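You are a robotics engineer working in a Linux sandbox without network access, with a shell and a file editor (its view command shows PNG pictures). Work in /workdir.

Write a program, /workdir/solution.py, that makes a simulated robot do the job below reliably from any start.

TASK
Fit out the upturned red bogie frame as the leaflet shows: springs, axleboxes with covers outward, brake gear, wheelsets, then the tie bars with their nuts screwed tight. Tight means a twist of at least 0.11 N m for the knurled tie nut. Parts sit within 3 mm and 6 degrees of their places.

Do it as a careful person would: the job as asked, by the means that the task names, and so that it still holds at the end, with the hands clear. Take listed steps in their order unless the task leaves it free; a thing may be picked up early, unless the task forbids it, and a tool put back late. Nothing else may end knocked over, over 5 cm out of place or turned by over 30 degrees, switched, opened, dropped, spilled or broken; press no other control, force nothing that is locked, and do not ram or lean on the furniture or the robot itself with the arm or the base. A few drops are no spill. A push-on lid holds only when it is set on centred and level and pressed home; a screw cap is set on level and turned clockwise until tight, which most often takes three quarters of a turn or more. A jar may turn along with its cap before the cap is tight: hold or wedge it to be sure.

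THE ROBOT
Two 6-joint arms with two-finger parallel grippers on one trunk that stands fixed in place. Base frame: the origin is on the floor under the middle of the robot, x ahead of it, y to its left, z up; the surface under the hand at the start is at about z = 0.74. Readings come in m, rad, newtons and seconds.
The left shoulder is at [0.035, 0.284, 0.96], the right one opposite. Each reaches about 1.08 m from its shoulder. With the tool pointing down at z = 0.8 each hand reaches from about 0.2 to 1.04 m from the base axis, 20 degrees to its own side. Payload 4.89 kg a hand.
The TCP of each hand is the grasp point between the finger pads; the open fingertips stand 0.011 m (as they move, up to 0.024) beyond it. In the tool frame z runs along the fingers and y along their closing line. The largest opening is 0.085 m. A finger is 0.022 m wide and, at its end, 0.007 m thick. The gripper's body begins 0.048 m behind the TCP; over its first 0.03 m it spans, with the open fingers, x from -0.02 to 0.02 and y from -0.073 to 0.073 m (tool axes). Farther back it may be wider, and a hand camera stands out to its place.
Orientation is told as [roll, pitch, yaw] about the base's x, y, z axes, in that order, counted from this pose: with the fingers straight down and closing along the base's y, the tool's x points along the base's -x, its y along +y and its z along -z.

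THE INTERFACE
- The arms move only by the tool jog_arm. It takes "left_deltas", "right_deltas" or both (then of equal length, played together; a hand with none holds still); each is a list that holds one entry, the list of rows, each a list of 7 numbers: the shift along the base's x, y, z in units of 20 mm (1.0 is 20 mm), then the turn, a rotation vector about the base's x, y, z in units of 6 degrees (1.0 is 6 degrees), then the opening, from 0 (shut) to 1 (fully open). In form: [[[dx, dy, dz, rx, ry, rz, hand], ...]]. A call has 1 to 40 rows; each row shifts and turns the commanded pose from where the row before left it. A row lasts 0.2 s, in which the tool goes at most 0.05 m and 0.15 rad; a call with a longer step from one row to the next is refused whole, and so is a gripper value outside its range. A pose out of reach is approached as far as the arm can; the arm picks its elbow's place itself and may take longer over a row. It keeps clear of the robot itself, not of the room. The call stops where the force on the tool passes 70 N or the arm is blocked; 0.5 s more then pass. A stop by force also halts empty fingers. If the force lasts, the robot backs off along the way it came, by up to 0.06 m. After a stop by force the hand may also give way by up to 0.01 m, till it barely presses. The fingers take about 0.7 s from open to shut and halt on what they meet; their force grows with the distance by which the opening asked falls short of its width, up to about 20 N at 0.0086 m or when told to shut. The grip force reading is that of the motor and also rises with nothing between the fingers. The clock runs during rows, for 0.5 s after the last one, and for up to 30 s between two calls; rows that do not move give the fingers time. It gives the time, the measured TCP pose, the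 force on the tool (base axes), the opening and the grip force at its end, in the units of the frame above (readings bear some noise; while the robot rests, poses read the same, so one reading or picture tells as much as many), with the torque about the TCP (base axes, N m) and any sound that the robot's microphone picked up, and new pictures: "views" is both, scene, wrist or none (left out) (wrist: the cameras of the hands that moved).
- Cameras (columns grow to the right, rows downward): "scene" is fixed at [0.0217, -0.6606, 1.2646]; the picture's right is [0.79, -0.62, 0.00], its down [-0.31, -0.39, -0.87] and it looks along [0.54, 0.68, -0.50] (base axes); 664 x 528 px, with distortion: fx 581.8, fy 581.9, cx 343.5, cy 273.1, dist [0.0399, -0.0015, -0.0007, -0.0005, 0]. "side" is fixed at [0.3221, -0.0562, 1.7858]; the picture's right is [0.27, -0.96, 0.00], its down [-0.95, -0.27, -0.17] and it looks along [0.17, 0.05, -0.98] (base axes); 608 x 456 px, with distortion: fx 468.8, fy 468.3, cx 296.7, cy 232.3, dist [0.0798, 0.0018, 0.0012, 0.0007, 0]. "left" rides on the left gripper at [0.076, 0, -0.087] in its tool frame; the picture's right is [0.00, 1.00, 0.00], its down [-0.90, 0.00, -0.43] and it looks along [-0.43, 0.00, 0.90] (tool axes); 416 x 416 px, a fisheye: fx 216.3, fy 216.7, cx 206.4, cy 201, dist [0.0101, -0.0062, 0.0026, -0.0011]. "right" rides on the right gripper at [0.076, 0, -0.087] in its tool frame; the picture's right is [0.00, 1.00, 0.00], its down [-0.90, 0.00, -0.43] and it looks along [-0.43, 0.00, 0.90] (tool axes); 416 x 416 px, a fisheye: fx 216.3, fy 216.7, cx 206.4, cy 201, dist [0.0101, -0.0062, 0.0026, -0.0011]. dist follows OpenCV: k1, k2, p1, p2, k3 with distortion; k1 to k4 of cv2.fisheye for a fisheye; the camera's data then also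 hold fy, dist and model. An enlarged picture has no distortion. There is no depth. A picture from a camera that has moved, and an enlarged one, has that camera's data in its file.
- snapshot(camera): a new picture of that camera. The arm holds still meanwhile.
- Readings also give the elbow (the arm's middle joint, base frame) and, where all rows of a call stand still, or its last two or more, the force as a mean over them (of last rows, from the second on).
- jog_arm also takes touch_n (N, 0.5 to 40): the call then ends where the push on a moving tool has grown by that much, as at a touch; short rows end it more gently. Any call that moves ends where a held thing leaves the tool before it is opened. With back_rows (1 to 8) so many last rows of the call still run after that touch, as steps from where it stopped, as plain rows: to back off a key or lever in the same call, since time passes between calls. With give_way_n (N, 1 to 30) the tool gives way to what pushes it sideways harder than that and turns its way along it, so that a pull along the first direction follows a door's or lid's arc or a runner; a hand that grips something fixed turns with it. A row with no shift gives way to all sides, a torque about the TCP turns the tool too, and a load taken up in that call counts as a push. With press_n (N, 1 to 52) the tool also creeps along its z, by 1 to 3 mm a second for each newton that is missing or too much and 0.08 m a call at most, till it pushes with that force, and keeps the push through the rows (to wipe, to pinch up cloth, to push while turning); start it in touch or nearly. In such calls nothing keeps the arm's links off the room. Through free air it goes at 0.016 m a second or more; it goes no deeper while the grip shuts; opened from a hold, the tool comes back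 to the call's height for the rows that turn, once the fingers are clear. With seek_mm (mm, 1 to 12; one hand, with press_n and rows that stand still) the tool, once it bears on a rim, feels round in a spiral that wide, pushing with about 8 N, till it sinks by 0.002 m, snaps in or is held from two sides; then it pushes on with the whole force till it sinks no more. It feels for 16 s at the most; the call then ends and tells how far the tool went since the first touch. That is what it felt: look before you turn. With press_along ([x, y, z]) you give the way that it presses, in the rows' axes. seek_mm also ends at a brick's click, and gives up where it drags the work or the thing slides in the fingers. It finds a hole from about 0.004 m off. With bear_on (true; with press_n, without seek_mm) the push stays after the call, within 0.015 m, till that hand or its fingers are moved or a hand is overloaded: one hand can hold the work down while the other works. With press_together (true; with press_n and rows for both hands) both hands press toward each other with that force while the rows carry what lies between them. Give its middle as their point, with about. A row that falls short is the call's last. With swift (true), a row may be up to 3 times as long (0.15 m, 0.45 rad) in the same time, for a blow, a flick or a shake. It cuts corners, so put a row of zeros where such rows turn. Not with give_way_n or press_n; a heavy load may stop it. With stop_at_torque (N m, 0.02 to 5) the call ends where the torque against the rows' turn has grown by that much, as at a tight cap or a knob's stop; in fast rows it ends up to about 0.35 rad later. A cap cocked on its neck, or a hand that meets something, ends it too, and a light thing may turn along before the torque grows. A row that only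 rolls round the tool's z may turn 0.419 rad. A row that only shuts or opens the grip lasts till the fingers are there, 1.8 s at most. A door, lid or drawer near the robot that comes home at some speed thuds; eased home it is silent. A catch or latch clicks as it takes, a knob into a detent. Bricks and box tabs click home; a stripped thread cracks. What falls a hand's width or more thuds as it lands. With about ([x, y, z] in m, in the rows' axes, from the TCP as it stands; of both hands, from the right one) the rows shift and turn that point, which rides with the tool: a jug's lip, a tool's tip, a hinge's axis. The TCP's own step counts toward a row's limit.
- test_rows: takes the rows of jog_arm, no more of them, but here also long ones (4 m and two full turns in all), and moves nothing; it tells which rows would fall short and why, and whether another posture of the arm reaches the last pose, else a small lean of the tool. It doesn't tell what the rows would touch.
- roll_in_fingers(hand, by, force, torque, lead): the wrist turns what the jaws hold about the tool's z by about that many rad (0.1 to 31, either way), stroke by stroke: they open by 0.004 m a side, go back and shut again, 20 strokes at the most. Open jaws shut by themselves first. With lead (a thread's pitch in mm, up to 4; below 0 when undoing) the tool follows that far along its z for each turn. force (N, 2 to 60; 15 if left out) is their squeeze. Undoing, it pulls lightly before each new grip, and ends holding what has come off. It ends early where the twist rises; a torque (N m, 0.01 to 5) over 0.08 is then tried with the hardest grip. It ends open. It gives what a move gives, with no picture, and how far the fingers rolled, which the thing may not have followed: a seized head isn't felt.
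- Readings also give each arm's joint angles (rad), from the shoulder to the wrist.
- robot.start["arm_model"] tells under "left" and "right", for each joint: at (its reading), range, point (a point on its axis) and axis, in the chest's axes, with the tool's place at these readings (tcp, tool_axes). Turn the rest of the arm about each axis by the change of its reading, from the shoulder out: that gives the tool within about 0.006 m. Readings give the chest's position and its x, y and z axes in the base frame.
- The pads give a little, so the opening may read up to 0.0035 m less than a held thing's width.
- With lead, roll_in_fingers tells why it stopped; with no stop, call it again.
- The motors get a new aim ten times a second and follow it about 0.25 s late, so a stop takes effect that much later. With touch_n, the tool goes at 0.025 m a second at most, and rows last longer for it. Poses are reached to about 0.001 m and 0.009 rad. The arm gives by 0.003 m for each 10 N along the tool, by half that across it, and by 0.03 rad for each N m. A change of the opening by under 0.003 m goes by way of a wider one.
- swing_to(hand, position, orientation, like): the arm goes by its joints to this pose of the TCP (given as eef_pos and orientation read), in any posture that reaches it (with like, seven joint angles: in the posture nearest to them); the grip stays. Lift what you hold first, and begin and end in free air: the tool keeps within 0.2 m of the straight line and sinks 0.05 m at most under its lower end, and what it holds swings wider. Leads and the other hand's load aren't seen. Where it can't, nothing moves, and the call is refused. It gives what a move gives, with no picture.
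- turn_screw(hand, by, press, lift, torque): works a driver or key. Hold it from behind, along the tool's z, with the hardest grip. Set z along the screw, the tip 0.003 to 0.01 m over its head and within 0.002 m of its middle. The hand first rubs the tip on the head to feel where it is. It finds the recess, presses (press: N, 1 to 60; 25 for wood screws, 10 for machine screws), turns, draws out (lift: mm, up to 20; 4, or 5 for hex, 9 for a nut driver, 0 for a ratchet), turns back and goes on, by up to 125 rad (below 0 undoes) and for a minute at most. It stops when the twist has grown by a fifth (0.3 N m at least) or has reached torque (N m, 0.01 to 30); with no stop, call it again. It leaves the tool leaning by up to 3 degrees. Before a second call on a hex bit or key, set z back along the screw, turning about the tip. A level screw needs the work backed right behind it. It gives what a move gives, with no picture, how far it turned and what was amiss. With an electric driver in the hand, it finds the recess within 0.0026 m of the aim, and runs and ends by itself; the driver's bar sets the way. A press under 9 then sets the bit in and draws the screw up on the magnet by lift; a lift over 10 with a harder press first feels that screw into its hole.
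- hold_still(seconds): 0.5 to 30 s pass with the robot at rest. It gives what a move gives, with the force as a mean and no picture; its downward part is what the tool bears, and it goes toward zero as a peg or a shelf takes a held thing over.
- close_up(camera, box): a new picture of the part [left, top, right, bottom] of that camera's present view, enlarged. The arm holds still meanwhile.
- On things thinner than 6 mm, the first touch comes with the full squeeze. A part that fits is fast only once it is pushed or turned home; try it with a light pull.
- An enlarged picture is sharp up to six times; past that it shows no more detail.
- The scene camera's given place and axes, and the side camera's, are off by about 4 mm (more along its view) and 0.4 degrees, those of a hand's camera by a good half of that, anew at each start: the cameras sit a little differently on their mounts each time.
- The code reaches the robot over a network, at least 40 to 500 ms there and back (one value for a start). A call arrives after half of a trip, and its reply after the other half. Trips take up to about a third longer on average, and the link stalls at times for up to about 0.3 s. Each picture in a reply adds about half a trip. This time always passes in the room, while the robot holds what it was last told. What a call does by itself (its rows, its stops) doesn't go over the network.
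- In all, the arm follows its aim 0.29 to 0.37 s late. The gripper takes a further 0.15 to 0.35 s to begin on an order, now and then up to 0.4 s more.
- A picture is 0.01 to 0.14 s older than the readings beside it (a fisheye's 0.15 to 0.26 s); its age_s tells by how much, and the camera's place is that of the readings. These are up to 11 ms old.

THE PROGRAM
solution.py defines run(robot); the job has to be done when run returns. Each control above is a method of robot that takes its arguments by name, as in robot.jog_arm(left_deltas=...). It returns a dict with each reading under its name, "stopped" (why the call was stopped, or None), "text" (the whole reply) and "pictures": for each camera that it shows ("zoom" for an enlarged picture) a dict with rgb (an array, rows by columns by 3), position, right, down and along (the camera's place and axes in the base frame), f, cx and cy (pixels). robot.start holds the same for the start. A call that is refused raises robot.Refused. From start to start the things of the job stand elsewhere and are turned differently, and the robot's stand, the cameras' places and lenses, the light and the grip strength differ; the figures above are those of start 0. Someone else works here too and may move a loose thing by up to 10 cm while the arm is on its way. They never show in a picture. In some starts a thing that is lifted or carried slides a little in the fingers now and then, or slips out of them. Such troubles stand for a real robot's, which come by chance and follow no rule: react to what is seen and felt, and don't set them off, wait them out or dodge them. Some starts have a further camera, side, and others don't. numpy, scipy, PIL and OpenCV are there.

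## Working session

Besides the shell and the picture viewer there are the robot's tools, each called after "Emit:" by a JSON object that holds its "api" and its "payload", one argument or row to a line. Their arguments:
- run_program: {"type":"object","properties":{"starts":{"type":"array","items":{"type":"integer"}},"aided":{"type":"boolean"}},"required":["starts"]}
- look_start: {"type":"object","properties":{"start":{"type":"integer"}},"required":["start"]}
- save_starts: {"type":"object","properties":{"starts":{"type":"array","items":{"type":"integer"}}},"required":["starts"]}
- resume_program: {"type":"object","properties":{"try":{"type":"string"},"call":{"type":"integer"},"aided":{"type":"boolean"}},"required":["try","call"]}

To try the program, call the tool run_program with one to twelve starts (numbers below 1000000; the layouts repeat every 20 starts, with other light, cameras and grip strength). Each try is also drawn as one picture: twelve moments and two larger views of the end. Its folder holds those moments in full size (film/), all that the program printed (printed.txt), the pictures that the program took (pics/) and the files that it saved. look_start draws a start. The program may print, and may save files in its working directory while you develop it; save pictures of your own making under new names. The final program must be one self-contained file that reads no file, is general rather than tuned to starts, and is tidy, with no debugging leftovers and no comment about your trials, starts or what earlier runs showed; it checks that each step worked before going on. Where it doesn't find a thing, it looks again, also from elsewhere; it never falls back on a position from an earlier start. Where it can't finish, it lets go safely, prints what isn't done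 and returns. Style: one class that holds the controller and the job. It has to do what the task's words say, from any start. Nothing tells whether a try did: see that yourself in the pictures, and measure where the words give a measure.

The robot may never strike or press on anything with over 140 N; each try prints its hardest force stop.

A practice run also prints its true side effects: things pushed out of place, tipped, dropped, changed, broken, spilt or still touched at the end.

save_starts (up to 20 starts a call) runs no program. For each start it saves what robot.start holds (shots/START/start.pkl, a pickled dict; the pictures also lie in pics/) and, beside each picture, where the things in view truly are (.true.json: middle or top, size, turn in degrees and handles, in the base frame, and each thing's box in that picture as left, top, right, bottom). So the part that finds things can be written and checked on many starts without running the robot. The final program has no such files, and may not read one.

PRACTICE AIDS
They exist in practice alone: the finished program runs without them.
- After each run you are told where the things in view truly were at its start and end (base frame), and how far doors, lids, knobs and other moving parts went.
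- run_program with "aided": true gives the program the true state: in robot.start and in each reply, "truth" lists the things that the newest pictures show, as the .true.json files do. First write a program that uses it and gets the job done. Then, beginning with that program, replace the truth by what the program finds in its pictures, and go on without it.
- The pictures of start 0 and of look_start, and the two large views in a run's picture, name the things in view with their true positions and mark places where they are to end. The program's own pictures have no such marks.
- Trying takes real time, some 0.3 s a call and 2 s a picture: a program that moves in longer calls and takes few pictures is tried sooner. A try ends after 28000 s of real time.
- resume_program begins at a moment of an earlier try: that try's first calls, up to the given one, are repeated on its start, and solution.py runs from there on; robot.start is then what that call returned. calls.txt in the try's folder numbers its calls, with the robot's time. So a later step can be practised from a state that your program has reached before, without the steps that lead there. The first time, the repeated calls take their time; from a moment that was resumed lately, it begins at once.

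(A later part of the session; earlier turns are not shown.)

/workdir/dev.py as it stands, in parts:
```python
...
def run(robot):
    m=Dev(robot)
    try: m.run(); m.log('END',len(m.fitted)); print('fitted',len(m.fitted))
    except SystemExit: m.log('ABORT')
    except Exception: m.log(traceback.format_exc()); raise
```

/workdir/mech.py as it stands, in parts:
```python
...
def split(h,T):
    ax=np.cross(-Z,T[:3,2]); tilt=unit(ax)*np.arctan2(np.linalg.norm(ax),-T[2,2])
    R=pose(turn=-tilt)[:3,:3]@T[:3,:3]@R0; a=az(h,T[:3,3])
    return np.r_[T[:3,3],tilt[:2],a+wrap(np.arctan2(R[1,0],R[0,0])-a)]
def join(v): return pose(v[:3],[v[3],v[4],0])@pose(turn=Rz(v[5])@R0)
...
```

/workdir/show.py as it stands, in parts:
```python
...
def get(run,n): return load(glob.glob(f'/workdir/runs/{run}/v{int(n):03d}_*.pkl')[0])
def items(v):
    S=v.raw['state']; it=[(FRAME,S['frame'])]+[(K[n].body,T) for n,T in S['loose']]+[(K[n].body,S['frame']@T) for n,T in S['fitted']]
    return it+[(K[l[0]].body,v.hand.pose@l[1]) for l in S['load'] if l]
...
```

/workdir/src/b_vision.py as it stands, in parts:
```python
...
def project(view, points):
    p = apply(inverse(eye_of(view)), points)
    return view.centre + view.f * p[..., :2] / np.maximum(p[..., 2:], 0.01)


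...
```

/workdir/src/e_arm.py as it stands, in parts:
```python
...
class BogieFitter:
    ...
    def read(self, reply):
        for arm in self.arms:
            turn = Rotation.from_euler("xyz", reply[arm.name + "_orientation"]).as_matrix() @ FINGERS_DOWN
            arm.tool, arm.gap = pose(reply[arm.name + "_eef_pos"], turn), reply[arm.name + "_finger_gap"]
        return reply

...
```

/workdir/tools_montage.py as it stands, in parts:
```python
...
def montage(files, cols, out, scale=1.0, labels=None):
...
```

Emit:
{"api": "run_program", "payload": {
  "starts": [42,43,46,47,49,50,53,58]
}}

```text
start 42: the program ran to its end; ended at 1803 s after 657 calls; force stops 0; side effects: none; picture: runs/012_start42/film.png
truly, at the start (base frame, m): bogie frame middle [0.655, -0.05, 0.791], turned -90.0 degrees; yellow coil spring middle [0.834, -0.293, 0.758], turned 11.0 degrees; bronze axlebox middle [0.837, -0.145, 0.759], turned -19.0 degrees; yellow coil spring middle [0.699, -0.423, 0.758], turned 113.0 degrees; bronze axlebox middle [0.802, -0.47, 0.75], turned -180.0 degrees; yellow coil spring middle [0.856, -0.234, 0.758], turned 19.0 degrees; bronze axlebox middle [0.68, -0.387, 0.759], turned -6.0 degrees; yellow coil spring middle [0.59, -0.258, 0.758], turned -167.0 degrees; bronze axlebox middle [0.772, -0.023, 0.759], turned 161.0 degrees; wheelset middle [0.65, 0.264, 0.78], turned -90.0 degrees; tie bar middle [0.851, 0.035, 0.757], turned 90.0 degrees; blue brake beam middle [0.704, 0.357, 0.76], turned -63.0 degrees; wheelset middle [0.65, 0.164, 0.78], turned -90.0 degrees; tie bar middle [0.541, -0.147, 0.757], turned -93.0 degrees; blue brake beam middle [0.794, 0.063, 0.761], turned -157.0 degrees; brass brake link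 middle [0.63, -0.235, 0.754], turned -60.0 degrees
truly, at the end (base frame, m): bogie frame middle [0.655, -0.05, 0.791], turned -90.0 degrees; yellow coil spring middle [0.592, 0.005, 0.784], turned -71.0 degrees; bronze axlebox middle [0.59, -0.104, 0.803], turned -90.0 degrees; yellow coil spring middle [0.72, -0.105, 0.784], turned 68.0 degrees; bronze axlebox middle [0.59, 0.005, 0.803], turned -90.0 degrees; yellow coil spring middle [0.719, 0.006, 0.784], turned 105.0 degrees; bronze axlebox middle [0.721, 0.005, 0.803], turned 90.0 degrees; yellow coil spring middle [0.591, -0.105, 0.784], turned -52.0 degrees; bronze axlebox middle [0.721, -0.105, 0.803], turned 90.0 degrees; wheelset middle [0.656, 0.005, 0.808], turned -90.0 degrees; tie bar middle [0.719, -0.049, 0.823], turned 90.0 degrees; blue brake beam middle [0.655, -0.032, 0.809], turned 90.0 degrees; wheelset middle [0.656, -0.105, 0.808], turned -90.0 degrees; tie bar middle [0.591, -0.05, 0.823], turned -90.0 degrees; blue brake beam middle [0.655, -0.067, 0.809], turned -90.0 degrees; brass brake link middle [0.656, -0.05, 0.814], turned -90.0 degrees
fitted 19

start 43: the program ran to its end; ended at 2327 s after 856 calls; force stops 0; side effects: none; picture: runs/012_start43/film.png
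truly, at the start (base frame, m): bogie frame middle [0.455, 0.1, 0.791], turned -90.0 degrees; yellow coil spring middle [0.346, -0.138, 0.758], turned 66.0 degrees; bronze axlebox middle [0.429, -0.181, 0.759], turned 103.0 degrees; yellow coil spring middle [0.496, -0.284, 0.758], turned 131.0 degrees; bronze axlebox middle [0.674, -0.064, 0.756], turned -20.0 degrees; yellow coil spring middle [0.554, -0.298, 0.758], turned 26.0 degrees; bronze axlebox middle [0.448, -0.131, 0.759], turned 148.0 degrees; yellow coil spring middle [0.575, -0.058, 0.758], turned -34.0 degrees; bronze axlebox middle [0.37, -0.267, 0.759], turned -108.0 degrees; wheelset middle [0.45, 0.414, 0.78], turned -90.0 degrees; tie bar middle [0.592, 0.1, 0.757], turned -90.0 degrees; blue brake beam middle [0.573, 0.453, 0.761], turned -177.0 degrees; wheelset middle [0.45, 0.314, 0.78], turned -90.0 degrees; tie bar middle [0.638, 0.1, 0.757], turned -90.0 degrees; blue brake beam middle [0.635, 0.383, 0.761], turned 167.0 degrees; brass brake link middle [0.572, -0.247, 0.754], turned 171.0 degrees
truly, at the end (base frame, m): bogie frame middle [0.455, 0.1, 0.791], turned -90.0 degrees; yellow coil spring middle [0.519, 0.154, 0.784], turned 124.0 degrees; bronze axlebox middle [0.52, 0.155, 0.803], turned 90.0 degrees; yellow coil spring middle [0.519, 0.045, 0.784], turned 45.0 degrees; bronze axlebox middle [0.39, 0.045, 0.803], turned -90.0 degrees; yellow coil spring middle [0.392, 0.155, 0.784], turned -69.0 degrees; bronze axlebox middle [0.521, 0.045, 0.803], turned 90.0 degrees; yellow coil spring middle [0.391, 0.045, 0.784], turned 24.0 degrees; bronze axlebox middle [0.389, 0.155, 0.803], turned -90.0 degrees; wheelset middle [0.455, 0.154, 0.808], turned -90.0 degrees;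 tie bar middle [0.52, 0.099, 0.823], turned -90.0 degrees; blue brake beam middle [0.455, 0.083, 0.809], turned -90.0 degrees; wheelset middle [0.455, 0.044, 0.808], turned -90.0 degrees; tie bar middle [0.391, 0.099, 0.823], turned -90.0 degrees; blue brake beam middle [0.455, 0.118, 0.809], turned 90.0 degrees; brass brake link middle [0.456, 0.101, 0.814], turned 90.0 degrees
615 Trying again: the brake beam slipped out.
940 Trying again: the tie bar slipped out.
1081 Trying again: the frame wasn't found.
2044 Trying again: the nut slipped out.
fitted 19

start 46: the program ran to its end; ended at 2016 s after 885 calls; force stops 0; side effects: none; picture: runs/012_start46/film.png
truly, at the start (base frame, m): bogie frame middle [0.555, -0.05, 0.791], turned -90.0 degrees; yellow coil spring middle [0.418, -0.26, 0.749], turned -157.0 degrees; bronze axlebox middle [0.745, -0.37, 0.759], turned -129.0 degrees; yellow coil spring middle [0.446, 0.034, 0.758], turned -87.0 degrees; bronze axlebox middle [0.648, -0.419, 0.759], turned 139.0 degrees; yellow coil spring middle [0.416, -0.009, 0.749], turned -128.0 degrees; bronze axlebox middle [0.671, -0.353, 0.759], turned 178.0 degrees; yellow coil spring middle [0.42, -0.388, 0.749], turned 116.0 degrees; bronze axlebox middle [0.588, -0.26, 0.759], turned -77.0 degrees; wheelset middle [0.55, 0.264, 0.78], turned -90.0 degrees; tie bar middle [0.673, -0.017, 0.757], turned -93.0 degrees; blue brake beam middle [0.65, 0.24, 0.761], turned -173.0 degrees; wheelset middle [0.55, 0.164, 0.78], turned -90.0 degrees; tie bar middle [0.726, -0.082, 0.757], turned 88.0 degrees; blue brake beam middle [0.725, 0.233, 0.761], turned 17.0 degrees; brass brake link middle [0.678, -0.178, 0.754], turned -54.0 degrees
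truly, at the end (base frame, m): bogie frame middle [0.555, -0.05, 0.791], turned -90.0 degrees; yellow coil spring middle [0.49, 0.005, 0.784], turned 113.0 degrees; bronze axlebox middle [0.49, 0.005, 0.803], turned -90.0 degrees; yellow coil spring middle [0.491, -0.104, 0.784], turned -157.0 degrees; bronze axlebox middle [0.621, 0.005, 0.803], turned 90.0 degrees; yellow coil spring middle [0.619, 0.006, 0.784], turned 146.0 degrees; bronze axlebox middle [0.49, -0.105, 0.803], turned -90.0 degrees; yellow coil spring middle [0.619, -0.105, 0.784], turned 24.0 degrees; bronze axlebox middle [0.621, -0.105, 0.803], turned 90.0 degrees; wheelset middle [0.555, 0.005, 0.808], turned -90.0 degrees; tie bar middle [0.62, -0.051, 0.823], turned -90.0 degrees; blue brake beam middle [0.555, -0.068, 0.809], turned -90.0 degrees; wheelset middle [0.556, -0.105, 0.808], turned -90.0 degrees; tie bar middle [0.491, -0.05, 0.823], turned 90.0 degrees; blue brake beam middle [0.554, -0.033, 0.809], turned 90.0 degrees; brass brake link middle [0.555, -0.05, 0.814], turned -90.0 degrees
925 Trying again: the nut is no longer where it was.
1750 Trying again: the hand didn't get to its place.
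1794 Trying again: the hand didn't get to its place.
1881 Trying again: the hand didn't get to its place.
1971 Trying again: the hand didn't get to its place.
2016 Trying again: the hand didn't get to its place.

start 47: the program ran to its end; ended at 1873 s after 639 calls; force stops 0; side effects: none; picture: runs/012_start47/film.png
truly, at the start (base frame, m): bogie frame middle [0.622, 0.034, 0.791], turned -107.0 degrees; yellow coil spring middle [0.82, -0.368, 0.749], turned -30.0 degrees; bronze axlebox middle [0.6, -0.339, 0.759], turned -140.0 degrees; yellow coil spring middle [0.779, -0.37, 0.749], turned -84.0 degrees; bronze axlebox middle [0.878, -0.237, 0.755], turned -118.0 degrees; yellow coil spring middle [0.551, -0.364, 0.749], turned -3.0 degrees; bronze axlebox middle [0.644, -0.278, 0.759], turned 131.0 degrees; yellow coil spring middle [0.595, -0.24, 0.758], turned -74.0 degrees; bronze axlebox middle [0.529, -0.27, 0.757], turned -44.0 degrees; wheelset middle [0.65, 0.364, 0.78], turned -90.0 degrees; tie bar middle [0.792, 0.05, 0.757], turned -90.0 degrees; blue brake beam middle [0.524, 0.27, 0.758], turned -168.0 degrees; wheelset middle [0.65, 0.264, 0.78], turned -90.0 degrees; tie bar middle [0.838, 0.05, 0.757], turned -90.0 degrees; blue brake beam middle [0.655, 0.44, 0.761], turned -88.0 degrees; brass brake link middle [0.717, -0.227, 0.754], turned 101.0 degrees
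truly, at the end (base frame, m): bogie frame middle [0.622, 0.034, 0.791], turned -107.0 degrees; yellow coil spring middle [0.578, 0.106, 0.784], turned -37.0 degrees; bronze axlebox middle [0.701, 0.067, 0.803], turned 73.0 degrees; yellow coil spring middle [0.667, -0.038, 0.784], turned -108.0 degrees; bronze axlebox middle [0.575, 0.106, 0.803], turned -107.0 degrees; yellow coil spring middle [0.699, 0.067, 0.784], turned -20.0 degrees; bronze axlebox middle [0.543, 0.002, 0.803], turned -107.0 degrees; yellow coil spring middle [0.544, 0.001, 0.784], turned -12.0 degrees; bronze axlebox middle [0.668, -0.038, 0.803], turned 73.0 degrees; wheelset middle [0.638, 0.086, 0.808], turned -107.0 degrees; tie bar middle [0.684, 0.016, 0.823], turned -107.0 degrees; blue brake beam middle [0.617, 0.017, 0.809], turned -108.0 degrees; wheelset middle [0.606, -0.018, 0.808], turned -107.0 degrees; tie bar middle [0.561, 0.053, 0.823], turned -107.0 degrees; blue brake beam middle [0.627, 0.05, 0.809], turned 73.0 degrees; brass brake link middle [0.622, 0.033, 0.814], turned 73.0 degrees
fitted 19

start 49: the program ran to its end; ended at 724 s after 247 calls; force stops 0; side effects: none; picture: runs/012_start49/film.png
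truly, at the start (base frame, m): bogie frame middle [0.57, -0.03, 0.791], turned 83.0 degrees; yellow coil spring middle [0.476, -0.234, 0.749], turned -26.0 degrees; bronze axlebox middle [0.469, -0.294, 0.754], turned -118.0 degrees; yellow coil spring middle [0.492, -0.427, 0.749], turned -156.0 degrees; bronze axlebox middle [0.791, -0.338, 0.759], turned 54.0 degrees; yellow coil spring middle [0.851, -0.186, 0.749], turned -79.0 degrees; bronze axlebox middle [0.578, -0.385, 0.759], turned 69.0 degrees; yellow coil spring middle [0.617, -0.249, 0.758], turned 130.0 degrees; bronze axlebox middle [0.579, -0.315, 0.759], turned 98.0 degrees; wheelset middle [0.6, 0.314, 0.78], turned -90.0 degrees; tie bar middle [0.742, 0.0, 0.757], turned -90.0 degrees; blue brake beam middle [0.798, 0.143, 0.761], turned 91.0 degrees; wheelset middle [0.6, 0.214, 0.78], turned -90.0 degrees; tie bar middle [0.788, 0.0, 0.757], turned -90.0 degrees; blue brake beam middle [0.734, 0.251, 0.761], turned -23.0 degrees; brass brake link middle [0.777, -0.244, 0.754], turned 21.0 degrees
truly, at the end (base frame, m): bogie frame middle [0.57, -0.03, 0.791], turned 83.0 degrees; yellow coil spring middle [0.476, -0.234, 0.749], turned -26.0 degrees; bronze axlebox middle [0.469, -0.292, 0.754], turned -121.0 degrees; yellow coil spring middle [0.626, -0.093, 0.784], turned 166.0 degrees; bronze axlebox middle [0.791, -0.338, 0.759], turned 54.0 degrees; yellow coil spring middle [0.64, 0.017, 0.784], turned -11.0 degrees; bronze axlebox middle [0.578, -0.385, 0.759], turned 69.0 degrees; yellow coil spring middle [0.5, -0.076, 0.784], turned -165.0 degrees; bronze axlebox middle [0.579, -0.315, 0.759], turned 98.0 degrees; wheelset middle [0.6, 0.314, 0.78], turned -90.0 degrees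; tie bar middle [0.742, 0.0, 0.757], turned -90.0 degrees; blue brake beam middle [0.798, 0.143, 0.761], turned 91.0 degrees; wheelset middle [0.6, 0.214, 0.78], turned -90.0 degrees; tie bar middle [0.788, 0.0, 0.757], turned -90.0 degrees; blue brake beam middle [0.734, 0.251, 0.761], turned -23.0 degrees; brass brake link middle [0.777, -0.244, 0.754], turned 21.0 degrees
275 Trying again: the spring can't be gripped where it lies.
396 Trying again: the spring can't be gripped where it lies.
498 Trying again: the spring can't be gripped where it lies.
560 Trying again: the spring can't be gripped where it lies.
622 Trying again: the spring can't be gripped where it lies.
723 Trying again: the spring can't be gripped where it lies.

start 50: the program ran to its end; ended at 1075 s after 459 calls; force stops 0; side effects: brake beam a is still touched; picture: runs/012_start50/film.png
truly, at the start (base frame, m): bogie frame middle [0.622, -0.021, 0.791], turned -88.0 degrees; yellow coil spring middle [0.621, -0.431, 0.749], turned 85.0 degrees; bronze axlebox middle [0.652, -0.331, 0.759], turned 59.0 degrees; yellow coil spring middle [0.554, -0.218, 0.758], turned -59.0 degrees; bronze axlebox middle [0.834, -0.165, 0.759], turned -158.0 degrees; yellow coil spring middle [0.86, -0.373, 0.758], turned 2.0 degrees; bronze axlebox middle [0.864, -0.263, 0.759], turned 105.0 degrees; yellow coil spring middle [0.738, -0.321, 0.758], turned -172.0 degrees; bronze axlebox middle [0.776, -0.425, 0.751], turned -24.0 degrees; wheelset middle [0.65, 0.314, 0.78], turned -90.0 degrees; tie bar middle [0.792, 0.0, 0.757], turned -90.0 degrees; blue brake beam middle [0.894, 0.096, 0.748], turned 7.0 degrees; wheelset middle [0.65, 0.214, 0.78], turned -90.0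 degrees; tie bar middle [0.838, 0.0, 0.757], turned -90.0 degrees; blue brake beam middle [0.706, 0.405, 0.761], turned -42.0 degrees; brass brake link middle [0.587, -0.389, 0.754], turned -40.0 degrees
truly, at the end (base frame, m): bogie frame middle [0.622, -0.021, 0.791], turned -88.0 degrees; yellow coil spring middle [0.688, -0.075, 0.784], turned 55.0 degrees; bronze axlebox middle [0.558, -0.078, 0.803], turned -88.0 degrees; yellow coil spring middle [0.56, -0.078, 0.784], turned 24.0 degrees; bronze axlebox middle [0.689, -0.074, 0.803], turned 92.0 degrees; yellow coil spring middle [0.557, 0.032, 0.784], turned -72.0 degrees; bronze axlebox middle [0.686, 0.037, 0.803], turned 92.0 degrees; yellow coil spring middle [0.684, 0.035, 0.784], turned 99.0 degrees; bronze axlebox middle [0.555, 0.032, 0.803], turned -88.0 degrees; wheelset middle [0.65, 0.314, 0.78], turned -90.0 degrees; tie bar middle [0.792, 0.0, 0.757], turned -90.0 degrees; blue brake beam middle [0.894, 0.096, 0.748], turned 4.0 degrees; wheelset middle [0.65, 0.214, 0.78], turned -90.0 degrees; tie bar middle [0.838, 0.0, 0.757], turned -90.0 degrees; blue brake beam middle [0.623, -0.038, 0.809], turned -88.0 degrees; brass brake link middle [0.587, -0.389, 0.754], turned -40.0 degrees
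434 Trying again: the axlebox is no longer where it was.
639 Trying again: the fingers met something by the axlebox.
697 Trying again: the fingers met something by the axlebox.
940 Trying again: the fingers met something by the brake beam.
1005 Trying again: the fingers met something by the brake beam.
1075 Trying again: the fingers met something by the brake beam.

start 53: the program ran to its end; ended at 3761 s after 826 calls; force stops 0; side effects: none; picture: runs/012_start53/film.png
truly, at the start (base frame, m): bogie frame middle [0.626, 0.043, 0.791], turned 87.0 degrees; yellow coil spring middle [0.55, -0.199, 0.758], turned 131.0 degrees; bronze axlebox middle [0.634, -0.332, 0.759], turned 11.0 degrees; yellow coil spring middle [0.586, -0.282, 0.758], turned 98.0 degrees; bronze axlebox middle [0.559, -0.369, 0.75], turned -33.0 degrees; yellow coil spring middle [0.527, -0.31, 0.749], turned 107.0 degrees; bronze axlebox middle [0.716, -0.231, 0.759], turned 14.0 degrees; yellow coil spring middle [0.724, -0.31, 0.758], turned -111.0 degrees; bronze axlebox middle [0.521, -0.132, 0.754], turned -117.0 degrees; wheelset middle [0.65, 0.364, 0.78], turned -90.0 degrees; tie bar middle [0.792, 0.05, 0.757], turned -90.0 degrees; blue brake beam middle [0.826, 0.235, 0.761], turned -99.0 degrees; wheelset middle [0.65, 0.264, 0.78], turned -90.0 degrees; tie bar middle [0.904, 0.004, 0.748], turned 91.0 degrees; blue brake beam middle [0.821, 0.332, 0.761], turned -27.0 degrees; brass brake link middle [0.872, -0.297, 0.752], turned -138.0 degrees
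truly, at the end (base frame, m): bogie frame middle [0.626, 0.044, 0.791], turned 87.0 degrees; yellow coil spring middle [0.559, -0.008, 0.784], turned -159.0 degrees; bronze axlebox middle [0.694, 0.095, 0.803], turned 87.0 degrees; yellow coil spring middle [0.693, 0.096, 0.784], turned -172.0 degrees; bronze axlebox middle [0.563, 0.102, 0.803], turned -93.0 degrees; yellow coil spring middle [0.565, 0.101, 0.784], turned 19.0 degrees; bronze axlebox middle [0.558, -0.007, 0.803], turned -93.0 degrees; yellow coil spring middle [0.687, -0.015, 0.784], turned -27.0 degrees; bronze axlebox middle [0.689, -0.014, 0.803], turned 87.0 degrees; wheelset middle [0.628, 0.098, 0.808], turned -93.0 degrees; tie bar middle [0.69, 0.041, 0.823], turned -93.0 degrees; blue brake beam middle [0.625, 0.026, 0.809], turned -93.0 degrees; wheelset middle [0.623, -0.01, 0.808], turned -93.0 degrees; tie bar middle [0.562, 0.047, 0.823], turned 87.0 degrees; blue brake beam middle [0.627, 0.061, 0.809], turned 87.0 degrees; brass brake link middle [0.626, 0.044, 0.814], turned -93.0 degrees
1067 Trying again: the fingers didn't shut squarely on the nut.
2152 Trying again: the nut didn't come tight.
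2560 Trying again: the nut didn't come tight.
2965 Trying again: the nut didn't come tight.
3363 Trying again: the nut didn't come tight.
3761 Trying again: the nut didn't come tight.

start 58: the program ran to its end; ended at 2130 s after 777 calls; force stops 0; side effects: none; picture: runs/012_start58/film.png
truly, at the start (base frame, m): bogie frame middle [0.655, 0.05, 0.791], turned -90.0 degrees; yellow coil spring middle [0.847, -0.362, 0.749], turned 36.0 degrees; bronze axlebox middle [0.757, -0.19, 0.759], turned -136.0 degrees; yellow coil spring middle [0.838, -0.221, 0.758], turned 55.0 degrees; bronze axlebox middle [0.519, -0.122, 0.755], turned -170.0 degrees; yellow coil spring middle [0.523, -0.346, 0.749], turned 173.0 degrees; bronze axlebox middle [0.78, -0.368, 0.75], turned -153.0 degrees; yellow coil spring middle [0.539, -0.059, 0.758], turned 130.0 degrees; bronze axlebox middle [0.813, -0.275, 0.759], turned -106.0 degrees; wheelset middle [0.65, 0.364, 0.78], turned -90.0 degrees; tie bar middle [0.792, 0.05, 0.757], turned -90.0 degrees; blue brake beam middle [0.622, 0.451, 0.761], turned 110.0 degrees; wheelset middle [0.65, 0.264, 0.78], turned -90.0 degrees; tie bar middle [0.878, -0.027, 0.748], turned 88.0 degrees; blue brake beam middle [0.789, 0.242, 0.761], turned -33.0 degrees; brass brake link middle [0.885, 0.126, 0.75], turned -36.0 degrees
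truly, at the end (base frame, m): bogie frame middle [0.655, 0.05, 0.791], turned -90.0 degrees; yellow coil spring middle [0.72, -0.005, 0.784], turned 36.0 degrees; bronze axlebox middle [0.589, -0.005, 0.803], turned -90.0 degrees; yellow coil spring middle [0.591, 0.104, 0.784], turned 135.0 degrees; bronze axlebox middle [0.721, -0.005, 0.803], turned 90.0 degrees; yellow coil spring middle [0.72, 0.104, 0.784], turned 86.0 degrees; bronze axlebox middle [0.59, 0.105, 0.803], turned -90.0 degrees; yellow coil spring middle [0.591, -0.005, 0.784], turned -168.0 degrees; bronze axlebox middle [0.721, 0.105, 0.803], turned 90.0 degrees; wheelset middle [0.655, 0.104, 0.808], turned -90.0 degrees; tie bar middle [0.719, 0.05, 0.823], turned -90.0 degrees; blue brake beam middle [0.656, 0.068, 0.809], turned 90.0 degrees; wheelset middle [0.654, -0.006, 0.808], turned -90.0 degrees; tie bar middle [0.591, 0.05, 0.823], turned 90.0 degrees; blue brake beam middle [0.655, 0.033, 0.809], turned -91.0 degrees; brass brake link middle [0.656, 0.051, 0.814], turned -91.0 degrees
437 Trying again: the axlebox is no longer where it was.
fitted 19
```

```bash
cd /workdir; sort -k2 -n tmp/mem.log | tail -1; cat > stats.py <<'EOF'
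import sys,glob,re,collections
for d in sorted(glob.glob(f'runs/{sys.argv[1]}_start*')):
    L=open(d+'/log.txt').read(); D=collections.defaultdict(list)
    for n,a,v in re.findall(r'DEPTH (.*) (\d) (\S+)',L): D[n.split()[-1][:5]].append(('' if a=='0' else '/')+v)
    print(d[14:],' '.join(k+':'+' '.join(v).replace(' /','/') for k,v in D.items()),'| FRAME',L.count('FRAME'),'standsF',L.count('stands False'),'minq %s'%min(re.findall(r'SEAT .* True q(\S+)',L) or ['-']),'heldq %s'%min(re.findall(r'held .* q(\S+)',L) or ['-']))
EOF
python stats.py 012; grep -n -B14 '!!' runs/012_start43/log.txt | grep -v "pic v" | cut -c1-170 | sed -n 1,60p
```

```text
42 sprin:0.3 -0.9 -0.8 0.3 axleb:5.0 -0.1 -0.7 -0.2 beam:-0.1 0.4 link:0.4 wheel:1.1 1.1 bar:1.7 3.3 nut:0.7 6.0/5.4/0.3 5.9/0.6 0.1 | FRAME 3 standsF 0 minq 0.51 heldq 0.26
43 sprin:0.6 0.5 0.1 -3.0 axleb:0.3 -0.0 0.3 -0.2 beam:-0.2 0.3 link:0.8 wheel:0.6 0.6 bar:0.6 2.5 nut:7.6 0.2 0.1 0.1 -0.7 | FRAME 1 standsF 0 minq 0.58 heldq 0.47
46 sprin:30.5/0.5 -0.9 -0.9 0.5 axleb:2.4 5.4 -0.5 -0.3 beam:-0.2 0.1 link:-0.2 wheel:0.6 0.9 bar:1.9 0.3 nut:6.3/6.5/1.2 0.1 0.6 | FRAME 7 standsF 4 minq 0.49 heldq 0.54
47 sprin:0.6 0.5 -0.1 -1.9 axleb:0.8 0.2 0.8 0.2 beam:-0.6 -0.1 link:0.2 wheel:0.5 0.9 bar:0.3 -0.1 nut:-0.2 0.5 1.2 0.6 | FRAME 2 standsF 1 minq 0.58 heldq 0.54
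49 sprin:-0.6 -0.7 -0.2 | FRAME 3 standsF 2 minq 0.74 heldq 0.61
50 sprin:0.3 -0.2 1.0 0.8 axleb:0.7 0.8 0.6 0.7 beam:-0.2 | FRAME 1 standsF 0 minq 0.69 heldq 0.59
53 sprin:0.2 -0.8 -0.4 20.2/0.2 axleb:0.3 -0.1 -0.4 -0.9 beam:-0.2 -0.1 link:-0.2 wheel:0.9 1.2 bar:3.5 0.6 nut:5.6/6.8/0.8 6.4/5.9/0.6 -3.8 | FRAME 5 standsF 1 minq 0.62 heldq 0.47
58 sprin:0.3 -0.4 -0.1 1.8 axleb:-0.1 -0.4 1.4 -0.3 beam:-0.2 -0.6 link:-0.4 wheel:0.8 0.9 bar:0.9 -0.3 nut:5.6/0.8 0.3 5.8/-0.0 -0.9 | FRAME 3 standsF 0 minq 0.64 heldq 0.56
364- 592.0  ident brake beam q0.67 [635.6 381.7 761.3] tilt 0
365- 592.0  plan brake beam ('left', array([-0.  , -0.  ,  1.34]), array([-0.,  0., -0.]), array([ 0. ,  2.3, 15.5]), 'gap 28 margin 7.0') cpu 0.1
366- 601.8   mv l pick>t True [637.  380.9 813. ] [0.   0.   1.34] e [-0.7 -0.3  1.1] 0.003 gap 28.1 [0.7, 0.1, 1.1] 
368- 603.4   mv l pick True [637.1 380.8 802. ] [0.   0.   1.34] e [-1.  -1.1  0.6] 0.003 gap 28.1 [0.1, -0.9, -0.2] 
369- 604.4   mv l pick>s True [636.9 380.8 801.9] [0.   0.   1.34] e [-1.2 -1.1  0.5] 0.003 gap 28.1 [1.1, 0.3, 0.6] 
370- 605.4   mv l pick>s True [637.4 381.8 801.7] [0.   0.   1.34] e [-0.7 -0.1  0.3] 0.003 gap 28.1 [0.1, 0.3, 0.2] 
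371- 606.5   mv l pick>s True [637.4 381.8 801.8] [0.   0.   1.34] e [-0.7 -0.1  0.4] 0.003 gap 28.1 [0.1, -0.7, 0.5] 
372- 607.5   mv l pick>s True [638.3 381.3 801.6] [0.   0.   1.34] e [ 0.2 -0.6  0.2] 0.003 gap 28.1 [0.0, -0.3, -0.2] 
373- 608.6   mv l pick>s True [638.3 381.4 801.7] [0.   0.   1.34] e [ 0.2 -0.5  0.3] 0.003 gap 28.1 [0.2, 1.3, -0.7] 
374- 611.0   mv l pick True [638.5 381.4 777.3] [0.   0.   1.34] e [ 0.4 -0.5  0.4] 0.003 gap 28.1 [-0.6, 0.0, -0.3] 
375- 612.8   mv l pick True [638.5 381.4 777.4] [-0.   -0.01  1.34] e [ 0.3 -0.4  0.4] 0.006 gap 12.0 [-0.1, 0.1, -0.2] 
376- 612.8  pregrasp brake beam q0.67 [0.4 0.7 0. ] [ 0. -0.  0.]
377- 614.9   mv l insert>t False [611.2 341.6 903.8] [ 0.   -0.    1.13] e [156.  227.   25.9] 1.135 gap 0.0 [1.2, 1.5, -2.1] STOP ["left joints allow a turn about the to
378: 614.9 !! Trying again: the brake beam slipped out.
--
579- 925.3   mv l look_from>t True [614.1 147.4 980.3] [-0.   -0.01 -1.1 ] e [-0.5  0.5  0.5] 0.007 gap 85.0 [-0.6, -0.8, -0.3] 
581- 925.3  ident tie bar q0.73 [638.9  99.6 757.3] tilt 0
582- 925.3  plan tie bar ('left', array([-0.  , -0.  , -1.57]), array([-0.  ,  0.  , -1.57]), array([ 0. ,  0. , 23.9]), 'gap 28 margin 7.0') cpu 0.0
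583- 929.9   mv l pick>t True [637.4 100.4 814.9] [-0.   -0.   -1.57] e [-1.4  0.7 -1.3] 0.002 gap 27.3 [-0.2, -0.3, -0.1] 
585- 931.5   mv l pick True [637.1 100.4 804. ] [-0.   -0.   -1.57] e [-1.2  0.6 -1.8] 0.002 gap 27.3 [-0.2, -0.9, -0.6] 
586- 932.4   mv l pick>s True [637.5 100.3 805.8] [-0.   -0.   -1.57] e [-0.8  0.5  0. ] 0.003 gap 27.3 [0.6, 0.6, 0.1] 
587- 933.5   mv l pick>s True [638.3  99.8 806. ] [-0.   -0.   -1.57] e [ 0.  -0.   0.2] 0.003 gap 27.3 [-0.2, -0.4, -0.1] 
588- 935.9   mv l pick True [637.3  99.1 782. ] [-0.   -0.   -1.57] e [-1.  -0.7  0.7] 0.003 gap 27.3 [-0.3, -0.6, 0.2] 
589- 937.5   mv l pick True [637.4  99.2 782.1] [-0.   -0.   -1.57] e [-0.6 -0.4  0.6] 0.002 gap 12.2 [0.2, 0.1, 0.4] 
590- 937.5  pregrasp tie bar q0.60 [-0.6  0.1  0. ] [-0.   0.  -0.1]
591- 939.8   mv l insert>t False [557.6 100.2 907. ] [-0.   -0.01 -1.57] e [166.    1.2  25.3] 0.007 gap 0.0 [-1.5, -0.1, 0.8] STOP ["left joints allow a turn about the t
592: 939.8 !! Trying again: the tie bar slipped out.
--
678-1059.8 LEVEL [455.3  99.6 749.1] [ 0.   0.  89.8] q0.32
679-1064.8   mv r look_from>t True [ 427.6  149.3 1167. ] [ 0.  0. -0.] e [-0.6 -0.7 -2.7] 0.004 gap 14.9 [0.7, 0.7, -0.1] 
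681-1064.8 LEVEL [454.6  99.6 749.1] [-0.  -0.  90.1] q0.38
682-1070.3   mv r look_from>t True [ 427.6 -149.7 1169.3] [ 0.  0. -0.] e [-0.6  0.3 -0.4] 0.004 gap 14.9 [-0.3, -0.3, -1.0] 
684-1070.3 LEVEL [398.   49.5 749.1] [  0.    0.  176.9] q0.20
685-1075.9   mv r look_from>t True [ 616.5   90.1 1165.5] [ 0.02 -0.03 -0.  ] e [ 0.4 -0.1 -1.7] 0.004 gap 14.9 [-0.1, -0.4, 0.0] 
687-1075.9 LEVEL [502.8 100.2 749.1] [-0.  -0.  90.2] q0.12
688-1080.9   mv r look_from>t True [ 627.1 -100.4 1168.1] [-0. -0. -0.] e [-1.1 -0.4 -1.6] 0.002 gap 14.9 [0.0, -0.5, 0.0] 
690-1080.9 LEVEL [503.4  99.6 749.1] [-0.   0.  90.1] q0.13
691:1080.9 !! Trying again: the frame wasn't found.
--
960-2022.7   mv r look_from>t True [ 353.  -196.4  877.4] [ 0.    0.   -2.22] e [ 1.  -0.4  1.4] 0.005 gap 84.6 [0.4, -0.1, 0.3] 
962-2022.7  ident nut q0.85 [ 320.3 -236.4  746.2] tilt 0
963-2022.7  plan nut ('right', array([ 0.  ,  0.15, -0.03]), array([ 0.  ,  0.15, -0.  ]), array([-0. ,  0. , 22.4]), 'gap 29 margin 2.5') cpu 2.7
964-2032.5   mv r pick>t True [ 328.4 -236.   802.2] [ 0.    0.15 -0.03] e [-0.5  0.6 -0.7] 0.002 gap 29.8 [0.3, 0.1, 0.0] 
966-2034.1   mv r pick True [ 327.5 -235.6  792.6] [ 0.    0.15 -0.03] e [0.2 1.4 0. ] 0.002 gap 29.8 [0.1, -0.8, 0.0] 
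967-2035.1   mv r pick>s True [ 327.4 -235.6  792.6] [ 0.    0.15 -0.03] e [0.1 1.4 0. ] 0.002 gap 29.8 [0.2, -0.6, 0.1] 
968-2036.2   mv r pick>s True [ 327.4 -235.6  792.6] [ 0.    0.15 -0.03] e [0.1 1.4 0. ] 0.002 gap 29.8 [-0.7, 1.0, -0.2] 
969-2037.2   mv r pick>s True [ 327.  -236.8  792.5] [ 0.    0.15 -0.03] e [-0.3  0.2 -0.1] 0.002 gap 29.8 [-0.3, -0.5, 0.1] 
970-2039.6   mv r pick True [ 323.5 -237.6  768. ] [ 0.    0.15 -0.03] e [-0.2 -0.8 -0.3] 0.002 gap 29.8 [-0.1, 0.2, 0.1] 
971-2041.4   mv r pick True [ 323.6 -237.6  768. ] [ 0.    0.15 -0.03] e [-0.  -0.6 -0.2] 0.001 gap 14.8 [-0.5, 0.6, -1.1] 
972-2041.4  pregrasp nut q0.89 [ 0.  -0.4  0. ] [ 0.  0. -0.]
973-2043.7   mv r insert>t False [ 339.8 -145.1  903.8] [-0.    0.15 -0.02] e [ -55.1 -354.7   27. ] 0.023 gap 0.3 [-0.1, -0.3, -0.3] STOP ["right joints allow a turn abo
974:2043.7 !! Trying again: the nut slipped out.sort: cannot read: tmp/mem.log: No such file or directory
```

```bash
cd /workdir && grep -h "STOP" runs/012_start*/log.txt | sed -E 's/^ *([0-9.]+) +mv (.) (\S+).*STOP /\1 \2 \3 /; s/"(left|right) joints allow[^"]*",? ?//g' | cut -c1-330 | awk '{k=$3 $4 $5 $6 $7 $8 $9; if(c[k]++<3) print}'; echo; sed -n 378,400p runs/012_start43/log.txt | grep -v "pic v\|mv " | cut -c1-250;  sed -n 592,700p runs/012_start43/log.txt | grep -v "pic v\|mv " | cut -c1-250; sed -n 974,1010p runs/012_start43/log.txt | grep -v "pic v\|mv " | cut -c1-250
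```

```text
614.9 l insert>t ['stopped in row 8 (left hand): the held thing left the tool; the commanded pose is now the measured one']
939.8 l insert>t ['stopped in row 8 (left hand): the held thing left the tool; the commanded pose is now the measured one']
2043.7 r insert>t ['heard: thud', 'stopped in row 9 (right hand): the held thing left the tool; the commanded pose is now the measured one']
212.9 l look_from>t []
1749.3 l pick>t ['left hand out of reach, approached as far as the arm can: row 24 (row 24: the arm would meet the other arm; short by 0.023 m and 0.0 rad)', ]
1750.2 l pick ['left hand out of reach, approached as far as the arm can: row 1 (row 1: the arm would meet the other arm; short by 0.033 m and 0.0 rad)', ]
1793.3 l pick>t ['left hand out of reach, approached as far as the arm can: row 24 (row 24: the arm would meet the other arm; short by 0.012 m and 0.0 rad)', ]
1794.3 l pick ['left hand out of reach, approached as far as the arm can: row 1 (row 1: the arm would meet the other arm; short by 0.031 m and 0.0 rad)', ]
1880.3 l pick>t ['left hand out of reach, approached as far as the arm can: row 24 (row 24: the arm would meet the other arm; short by 0.016 m and 0.0 rad)', ]
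1881.3 l pick ['left hand out of reach, approached as far as the arm can: row 1 (row 1: the arm would meet the other arm; short by 0.031 m and 0.0 rad)', ]
1892.7 r look_from>t []
1896.6 r look_from>t []

 614.9 !! Trying again: the brake beam slipped out.
 627.5 SCAN [0, 0, 1, 1, 3, 2, 3] cpu 3 ['brake beam q0.54 [636.6 381.4 761.7] tilt 0']
 638.5 SCAN [0, 0, 1, 1, 3, 3, 3] cpu 11 ['tie bar q0.26 [673.  376.2 756.1] tilt 90']
 657.6  stands True q0.69 [ 0.3 -0.1] 0.02
 657.6 SEAT brake beam False q0.00 [ 1.7 -1.1  0.1] tilt 1.8 cpu 84
 939.8 !! Trying again: the tie bar slipped out.
 952.9 SCAN [0, 0, 0, 0, 0, 2, 3] cpu 2 ['tie bar q0.71 [639.   98.9 757.2] tilt 0']
 963.5 SCAN [0, 0, 0, 0, 0, 2, 3] cpu 0 []
 971.2  stands True q0.73 [ 0.3 -0. ] 0.05
 971.2 SEAT tie bar False q0.25 [0.1 1.  6.5] tilt 6.1 cpu 103
 979.7  ident tie bar q0.76 [639.   99.4 757.5] tilt 0
 979.7  plan tie bar ('left', array([-0.  ,  0.  , -1.57]), array([-0.  ,  0.  , -1.57]), array([ 0. , -0. , 23.9]), 'gap 28 margin 7.0') cpu 0.0
 995.2  pregrasp tie bar q0.61 [-0.2  0.1 -0. ] [-0.  0. -0.]
 998.8  held tie bar q0.54 [-0.4  0.7 -1.9] [-0.  -0.2  0.2]
 998.8  stands True q0.75 [0.3 0.4] 0.02
1007.7  DEPTH tie bar 0 2.5
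1019.7  stands True q0.70 [0.7 0.1] 0.03
1019.7 SEAT tie bar True q0.67 [-0.4 -0.2  1.4] tilt 0.1 cpu 105
1031.3  ident nut q0.84 [ 428.9 -334.8  746.2] tilt 0
1031.3  plan nut ('right', array([ 0.  ,  0.  , -0.13]), array([-0.  ,  0.  , -0.26]), array([-0. , -0. , 20.4]), 'gap 31 margin 7.0') cpu 0.2
1043.0  pregrasp nut q0.85 [-0.1  0.2  0. ] [ 0.  0. -0.]
1047.0  held nut q0.63 [-0.  -1.1 -1. ] [-0.  0. -0.]
1047.0  stands True q0.67 [-0.1 -0.7] -0.01
1055.5  DEPTH nut 0 7.6
1059.8 LEVEL [455.3  99.6 749.1] [ 0.   0.  89.8] q0.32
1064.8 LEVEL [454.6  99.6 749.1] [-0.  -0.  90.1] q0.38
1070.3 LEVEL [398.   49.5 749.1] [  0.    0.  176.9] q0.20
1075.9 LEVEL [502.8 100.2 749.1] [-0.  -0.  90.2] q0.12
1080.9 LEVEL [503.4  99.6 749.1] [-0.   0.  90.1] q0.13
1080.9 !! Trying again: the frame wasn't found.
2043.7 !! Trying again: the nut slipped out.
2056.2 SCAN [0, 1, 0, 2, 0, 9, 1] cpu 3 ['nut q0.85 [ 381.3 -209.5  754.8] tilt 0', 'tie bar q0.37 [ 303.9 -110.7  746.5] tilt 90']
2069.1 SCAN [0, 1, 0, 2, 0, 10, 1] cpu 8 ['tie bar q0.48 [ 338.6 -178.6  742.3] tilt 88']
2086.0  stands True q0.60 [-0.2 -0. ] -0.06
2086.0 SEAT nut False q0.00 [-0.7 -0.5 -0.2] tilt 0.4 cpu 292
2094.8  ident nut q0.84 [ 381.5 -209.   755.1] tilt 0
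2094.8  plan nut ('right', array([-0.  ,  0.  ,  0.34]), array([-0.  ,  0.  ,  0.26]), array([ 0. ,  0. , 20.4]), 'gap 31 margin 7.0') cpu 0.3
2110.2  pregrasp nut q0.83 [ 0.1 -0.2  0. ] [-0.  0.  0.]
```

```bash
cd /workdir && cat > lg.py <<'EOF'
# lg.py run t0 t1 [m]: log lines between times (m: with moves)
import sys,re
pics=[]
for l in open(f'runs/{sys.argv[1]}/log.txt'):
    try: t=float(l[:7].split()[0])
    except: continue
    if not float(sys.argv[2])<=t<=float(sys.argv[3]): continue
    if ' pic v' in l: pics.append(re.search(r'v(\d+)',l)[1]); continue
    if ' mv ' in l and (len(sys.argv)<5 or 'look_from' in l or '>s' in l and sys.argv[4]!='s'): continue
    l=re.sub(r'array\(|\)| +(?=[,\]])|(?<=\[) +','',l.strip()); l=re.sub(r'-0\.(?=[ ,\]])','0',l); l=re.sub(' +',' ',l)
    print(('v'+pics[0]+('-'+pics[-1])*(len(pics)>1)+' ' if pics else '')+l[:220]); pics=[]
EOF
python lg.py 012_start53 1030 1070;echo ...; python lg.py 012_start53 1070 1670 | grep "ident\|plan\|DEPTH\|held"; python lg.py 012_start53 1670 2200 | cut -c1-200
```

```text
v132-133 1039.6 stands True q0.65 [0.2 0.4] 0.08
1039.6 SEAT tie bar True q0.67 [0.1 -0.2 0] tilt 0.9 cpu 81
v134-135 1053.1 ident nut q0.82 [582.3 -119. 755.3] tilt 0
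1053.1 plan nut ('right', [0., 0., 1.13], [0., 0, 1.], [0., 0., 20.4], 'gap 31 margin 7.0' cpu 0.2
v136 1066.7 pregrasp nut q0.83 [-0.1 -0.3 0.] [0 0. 0.]
1066.7 !! Trying again: the fingers didn't shut squarely on the nut.
...
v137-138 1080.6 ident axlebox q0.02 [570.9 -103. 759.1] tilt 0
1080.6 ident axlebox q0.04 [605.5 -96.4 765.1] tilt 90
v143-144 1111.0 ident nut q0.81 [673.2 -156.7 755.5] tilt 0
1111.0 plan nut ('right', [0, 0., 0.16], [0., 0, 0.21], [0, 0, 20.4], 'gap 31 margin 7.0' cpu 0.2
v146 1131.3 held nut q0.68 [0 -1. -0.2] [0 0. 0.]
1135.6 DEPTH nut 0 5.6
v153 1170.5 held nut q0.60 [0 -0.9 -0.6] [0. 0. 0]
1174.7 DEPTH nut 1 6.8
v154 1178.0 held nut q0.63 [0 -0.7 -0.4] [0. 0. 0]
1182.5 DEPTH nut 2 0.8
v159-160 1391.0 ident nut q0.82 [557. -182.2 755.6] tilt 0
1391.0 plan nut ('right', [0, 0, 0.09], [0., 0, 0.21], [0, 0, 20.4], 'gap 31 margin 7.0' cpu 0.2
v162 1404.4 held nut q0.69 [0 -0.7 -0.1] [0 0. 0.]
1413.0 DEPTH nut 0 6.4
v170 1453.2 held nut q0.72 [0 -0.7 -0.2] [0. 0. 0]
1463.0 DEPTH nut 1 5.9
v171 1466.3 held nut q0.70 [0 -0.5 -0.4] [0. 0. 0]
1476.6 DEPTH nut 2 0.6
v175 1672.4 stands True q0.62 [-0.5 0.] -0.05
1672.4 SEAT nut True q0.81 [-0.1 0.6 0.4] tilt 0.6 cpu 104
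v176-177 1681.4 ident nut q0.84 [879.9 -117.6 747.5] tilt 90
1681.4 plan nut None cpu 0.4
1681.4 plan nut None cpu 1.0
1681.4 plan nut ('right', [0.07, -0.6, 0.12], [0.84, 0.49, -1.05], [5.9, 0, 22.3], 'gap 29 margin 2.5' cpu 0.3
v178 1700.7 pregrasp nut q0.62 [-0.1 -0.1 0.] [0. 0 -0.2]
v179-180 1730.1 ident nut q0.81 [790.6 -130.3 755.2] tilt 0
1730.1 plan nut ('right', [0., 0, 0.27], [0., 0, 0.21], [0, 0., 20.4], 'gap 31 margin 7.0' cpu 0.2
v181 1743.7 pregrasp nut q0.82 [0.1 -0.7 0.] [0 0. 0.]
v182 1747.7 held nut q0.69 [0 -0.9 -0.4] [0 0. 0.]
1747.7 stands True q0.48 [0.2 -0.3] -0.02
1752.5 DEPTH nut 0 -3.8
v183-184 1765.1 stands True q0.57 [0. 0.2] 0.01
1765.1 SEAT nut True q0.80 [0.3 -0.1 0.1] tilt 0.5 cpu 109
1840.4 ROLL [[695.4, 149.1, 848.5]] None ['fingers rolled: 18.326', 'strokes: 7']
1901.6 ROLL [[696.2, 150.1, 849.]] None ['fingers rolled: 15.708', 'strokes: 6']
1962.4 ROLL [[695.7, 150.7, 850.]] None ['fingers rolled: 15.708', 'strokes: 6']
2024.0 ROLL [[695.5, 150.4, 849.5]] None ['fingers rolled: 15.708', 'strokes: 6']
2085.6 ROLL [[694.6, 149.7, 849.1]] None ['fingers rolled: 15.708', 'strokes: 6']
2146.8 ROLL [[695.5, 149.6, 850.4]] None ['fingers rolled: 15.708', 'strokes: 6']
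2151.5 !! Trying again: the nut didn't come tight.
v185-186 2165.3 SCAN [0, 0, 0, 0, 0, 1, 1] cpu 0 []
v187-188 2174.2 stands True q0.56 [-0.6 -0.1] 0.11
2174.2 SEAT nut True q0.78 [-0.6 -0.1 -0.3] tilt 0.2 cpu 109
```

```bash
cd /workdir && python lg.py 012_start46 880 2020 | grep "ident\|plan\|DEPTH\|!!\|SCAN\|cannot" | cut -c1-190; cat > crop.py <<'EOF'
# crop.py cols half_mm run n...: tight crops round each picture's target
from show import *
ims=[];L=[]
for n in sys.argv[3:]:
    if '_' in n: run=n; continue
    v=get(run,n); c=project(v,v.raw['target']); r=float(sys.argv[2])*MM*v.f/np.linalg.norm(v.raw['target']-v.given[:3,3]); k=110/r
    ims.append(cv2.warpAffine((255*(v.rgb[...,::-1]/255)**.8).astype(np.uint8),np.array([[k,0,110-k*c[0]],[0,k,110-k*c[1]]]),(220,220),flags=cv2.INTER_CUBIC)); L.append(run[9:]+' '+n)
montage(ims,int(sys.argv[1]),'tmp/a.png',1,L)
EOF
python crop.py 5 14 012_start53 159 160 161 162 172 176 177 178 179 180 181 182 183 184 173
```

```text
894.8 DEPTH tie bar 0 0.3
v134-135 912.9 ident nut q0.78 [447.6 -222.7 756.] tilt 0
912.9 plan nut None cpu 8.1
912.9 plan nut ('right', [0, 0., 0.14], [0, 0, 0.27], [0, 0., 20.4], 'gap 31 margin 7.0' cpu 0.1
925.1 !! Trying again: the nut is no longer where it was.
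v137-138 935.7 ident axlebox q0.01 [447.4 -215. 759.4] tilt 0
935.7 ident axlebox q0.21 [445.5 -200.1 752.8] tilt 90
v139-140 947.9 SCAN [0, 0, 0, 0, 0, 1, 4] cpu 7 ['nut q0.87 [540.4 -242.6 755.7] tilt 0', 'tie bar q0.43 [438.1 -201.7 741.4] tilt 91']
v153-154 1011.3 ident nut q0.77 [540.6 -242.5 756.1] tilt 0
1011.3 plan nut ('right', [0, 0., -0.02], [0, 0, 0.], [0, 0., 20.4], 'gap 31 margin 7.0' cpu 0.2
1030.5 DEPTH nut 0 6.3
1066.2 DEPTH nut 1 6.5
1076.8 DEPTH nut 2 1.2
v169-170 1278.8 ident nut q0.82 [678.6 -239.1 755.5] tilt 0
1278.8 plan nut ('right', [0., 0, -0.01], [0, 0, 0.], [0., 0., 20.4], 'gap 31 margin 7.0' cpu 0.2
1304.9 DEPTH nut 0 0.1
v177-178 1503.9 ident nut q0.80 [473.7 -280. 755.5] tilt 0
1503.9 plan nut ('right', [0., 0, 0.02], [0, 0, 0.], [0, 0., 20.4], 'gap 31 margin 7.0' cpu 0.2
1531.8 DEPTH nut 0 0.6
v185-186 1737.6 ident nut q0.78 [423.4 -305.5 748.5] tilt 90
1737.6 plan nut None cpu 0.4
1742.9 plan nut ('left', [0.07, -0.6, 0.12], [0.66, -0.72, -2.4], [0.1, 0., 24.2], 'gap 23 margin 2.0' cpu 1.0
1750.2 !! Trying again: the hand didn't get to its place.
v188-189 1765.4 ident nut q0.62 [423.9 -305.1 747.3] tilt 90
v192-193 1782.0 ident nut q0.75 [423.4 -305.3 748.3] tilt 90
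1782.0 plan nut None cpu 0.4
1782.0 cannot pass
1782.0 cannot pass
1782.0 cannot pass
1787.8 plan nut ('left', [0.05, -0.6, 0.08], [0.47, -0.85, -2.64], [-0.1, 0, 24.3], 'gap 23 margin 2.0' cpu 1.2
1794.3 !! Trying again: the hand didn't get to its place.
v195-196 1809.4 ident nut q0.73 [423.6 -305.2 748.1] tilt 90
v209-210 1867.6 ident nut q0.74 [423.3 -305.4 748.8] tilt 90
1867.6 plan nut None cpu 0.4
1867.6 cannot pass
1867.6 cannot pass
1867.6 cannot pass
1867.6 cannot pass
1867.6 cannot pass
1867.6 cannot pass
1874.0 cannot pass
1874.0 cannot pass
1874.0 plan nut ('left', [0.07, -0.6, 0.11], [0.47, -0.85, -2.64], [2.9, 0, 24.3], 'gap 29 margin 2.5' cpu 1.2
1881.3 !! Trying again: the hand didn't get to its place.
v212-213 1896.6 ident nut q0.74 [423.5 -305.3 748.4] tilt 90
v226-227 1955.3 ident nut q0.74 [423.6 -305.3 748.2] tilt 90
1955.3 plan nut None cpu 0.4
1955.3 cannot pass
1955.3 cannot pass
1955.3 cannot pass
1955.3 plan nut None cpu 1.7
1955.3 cannot pass
1955.3 cannot pass
1955.3 cannot pass
1964.3 cannot pass
1964.3 cannot pass
1964.3 plan nut ('left', [0.07, -0.6, 0.11], [0.69, -0.69, -2.36], [3.1, 0, 24.2], 'gap 23 margin 2.0' cpu 1.6
1971.4 !! Trying again: the hand didn't get to its place.
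v229-230 1986.8 ident nut q0.71 [423.3 -305.3 748.4] tilt 90
v233-234 2003.4 ident nut q0.75 [423.6 -305.4 748.2] tilt 90
2003.4 plan nut None cpu 0.4
2003.4 cannot pass
2003.4 cannot pass
2003.4 cannot pass
2009.2 plan nut ('left', [0.07, -0.6, 0.12], [0.47, -0.85, -2.64], [-0.1, 0, 24.3], 'gap 23 margin 2.0' cpu 1.1
2015.7 !! Trying again: the hand didn't get to its place.
```

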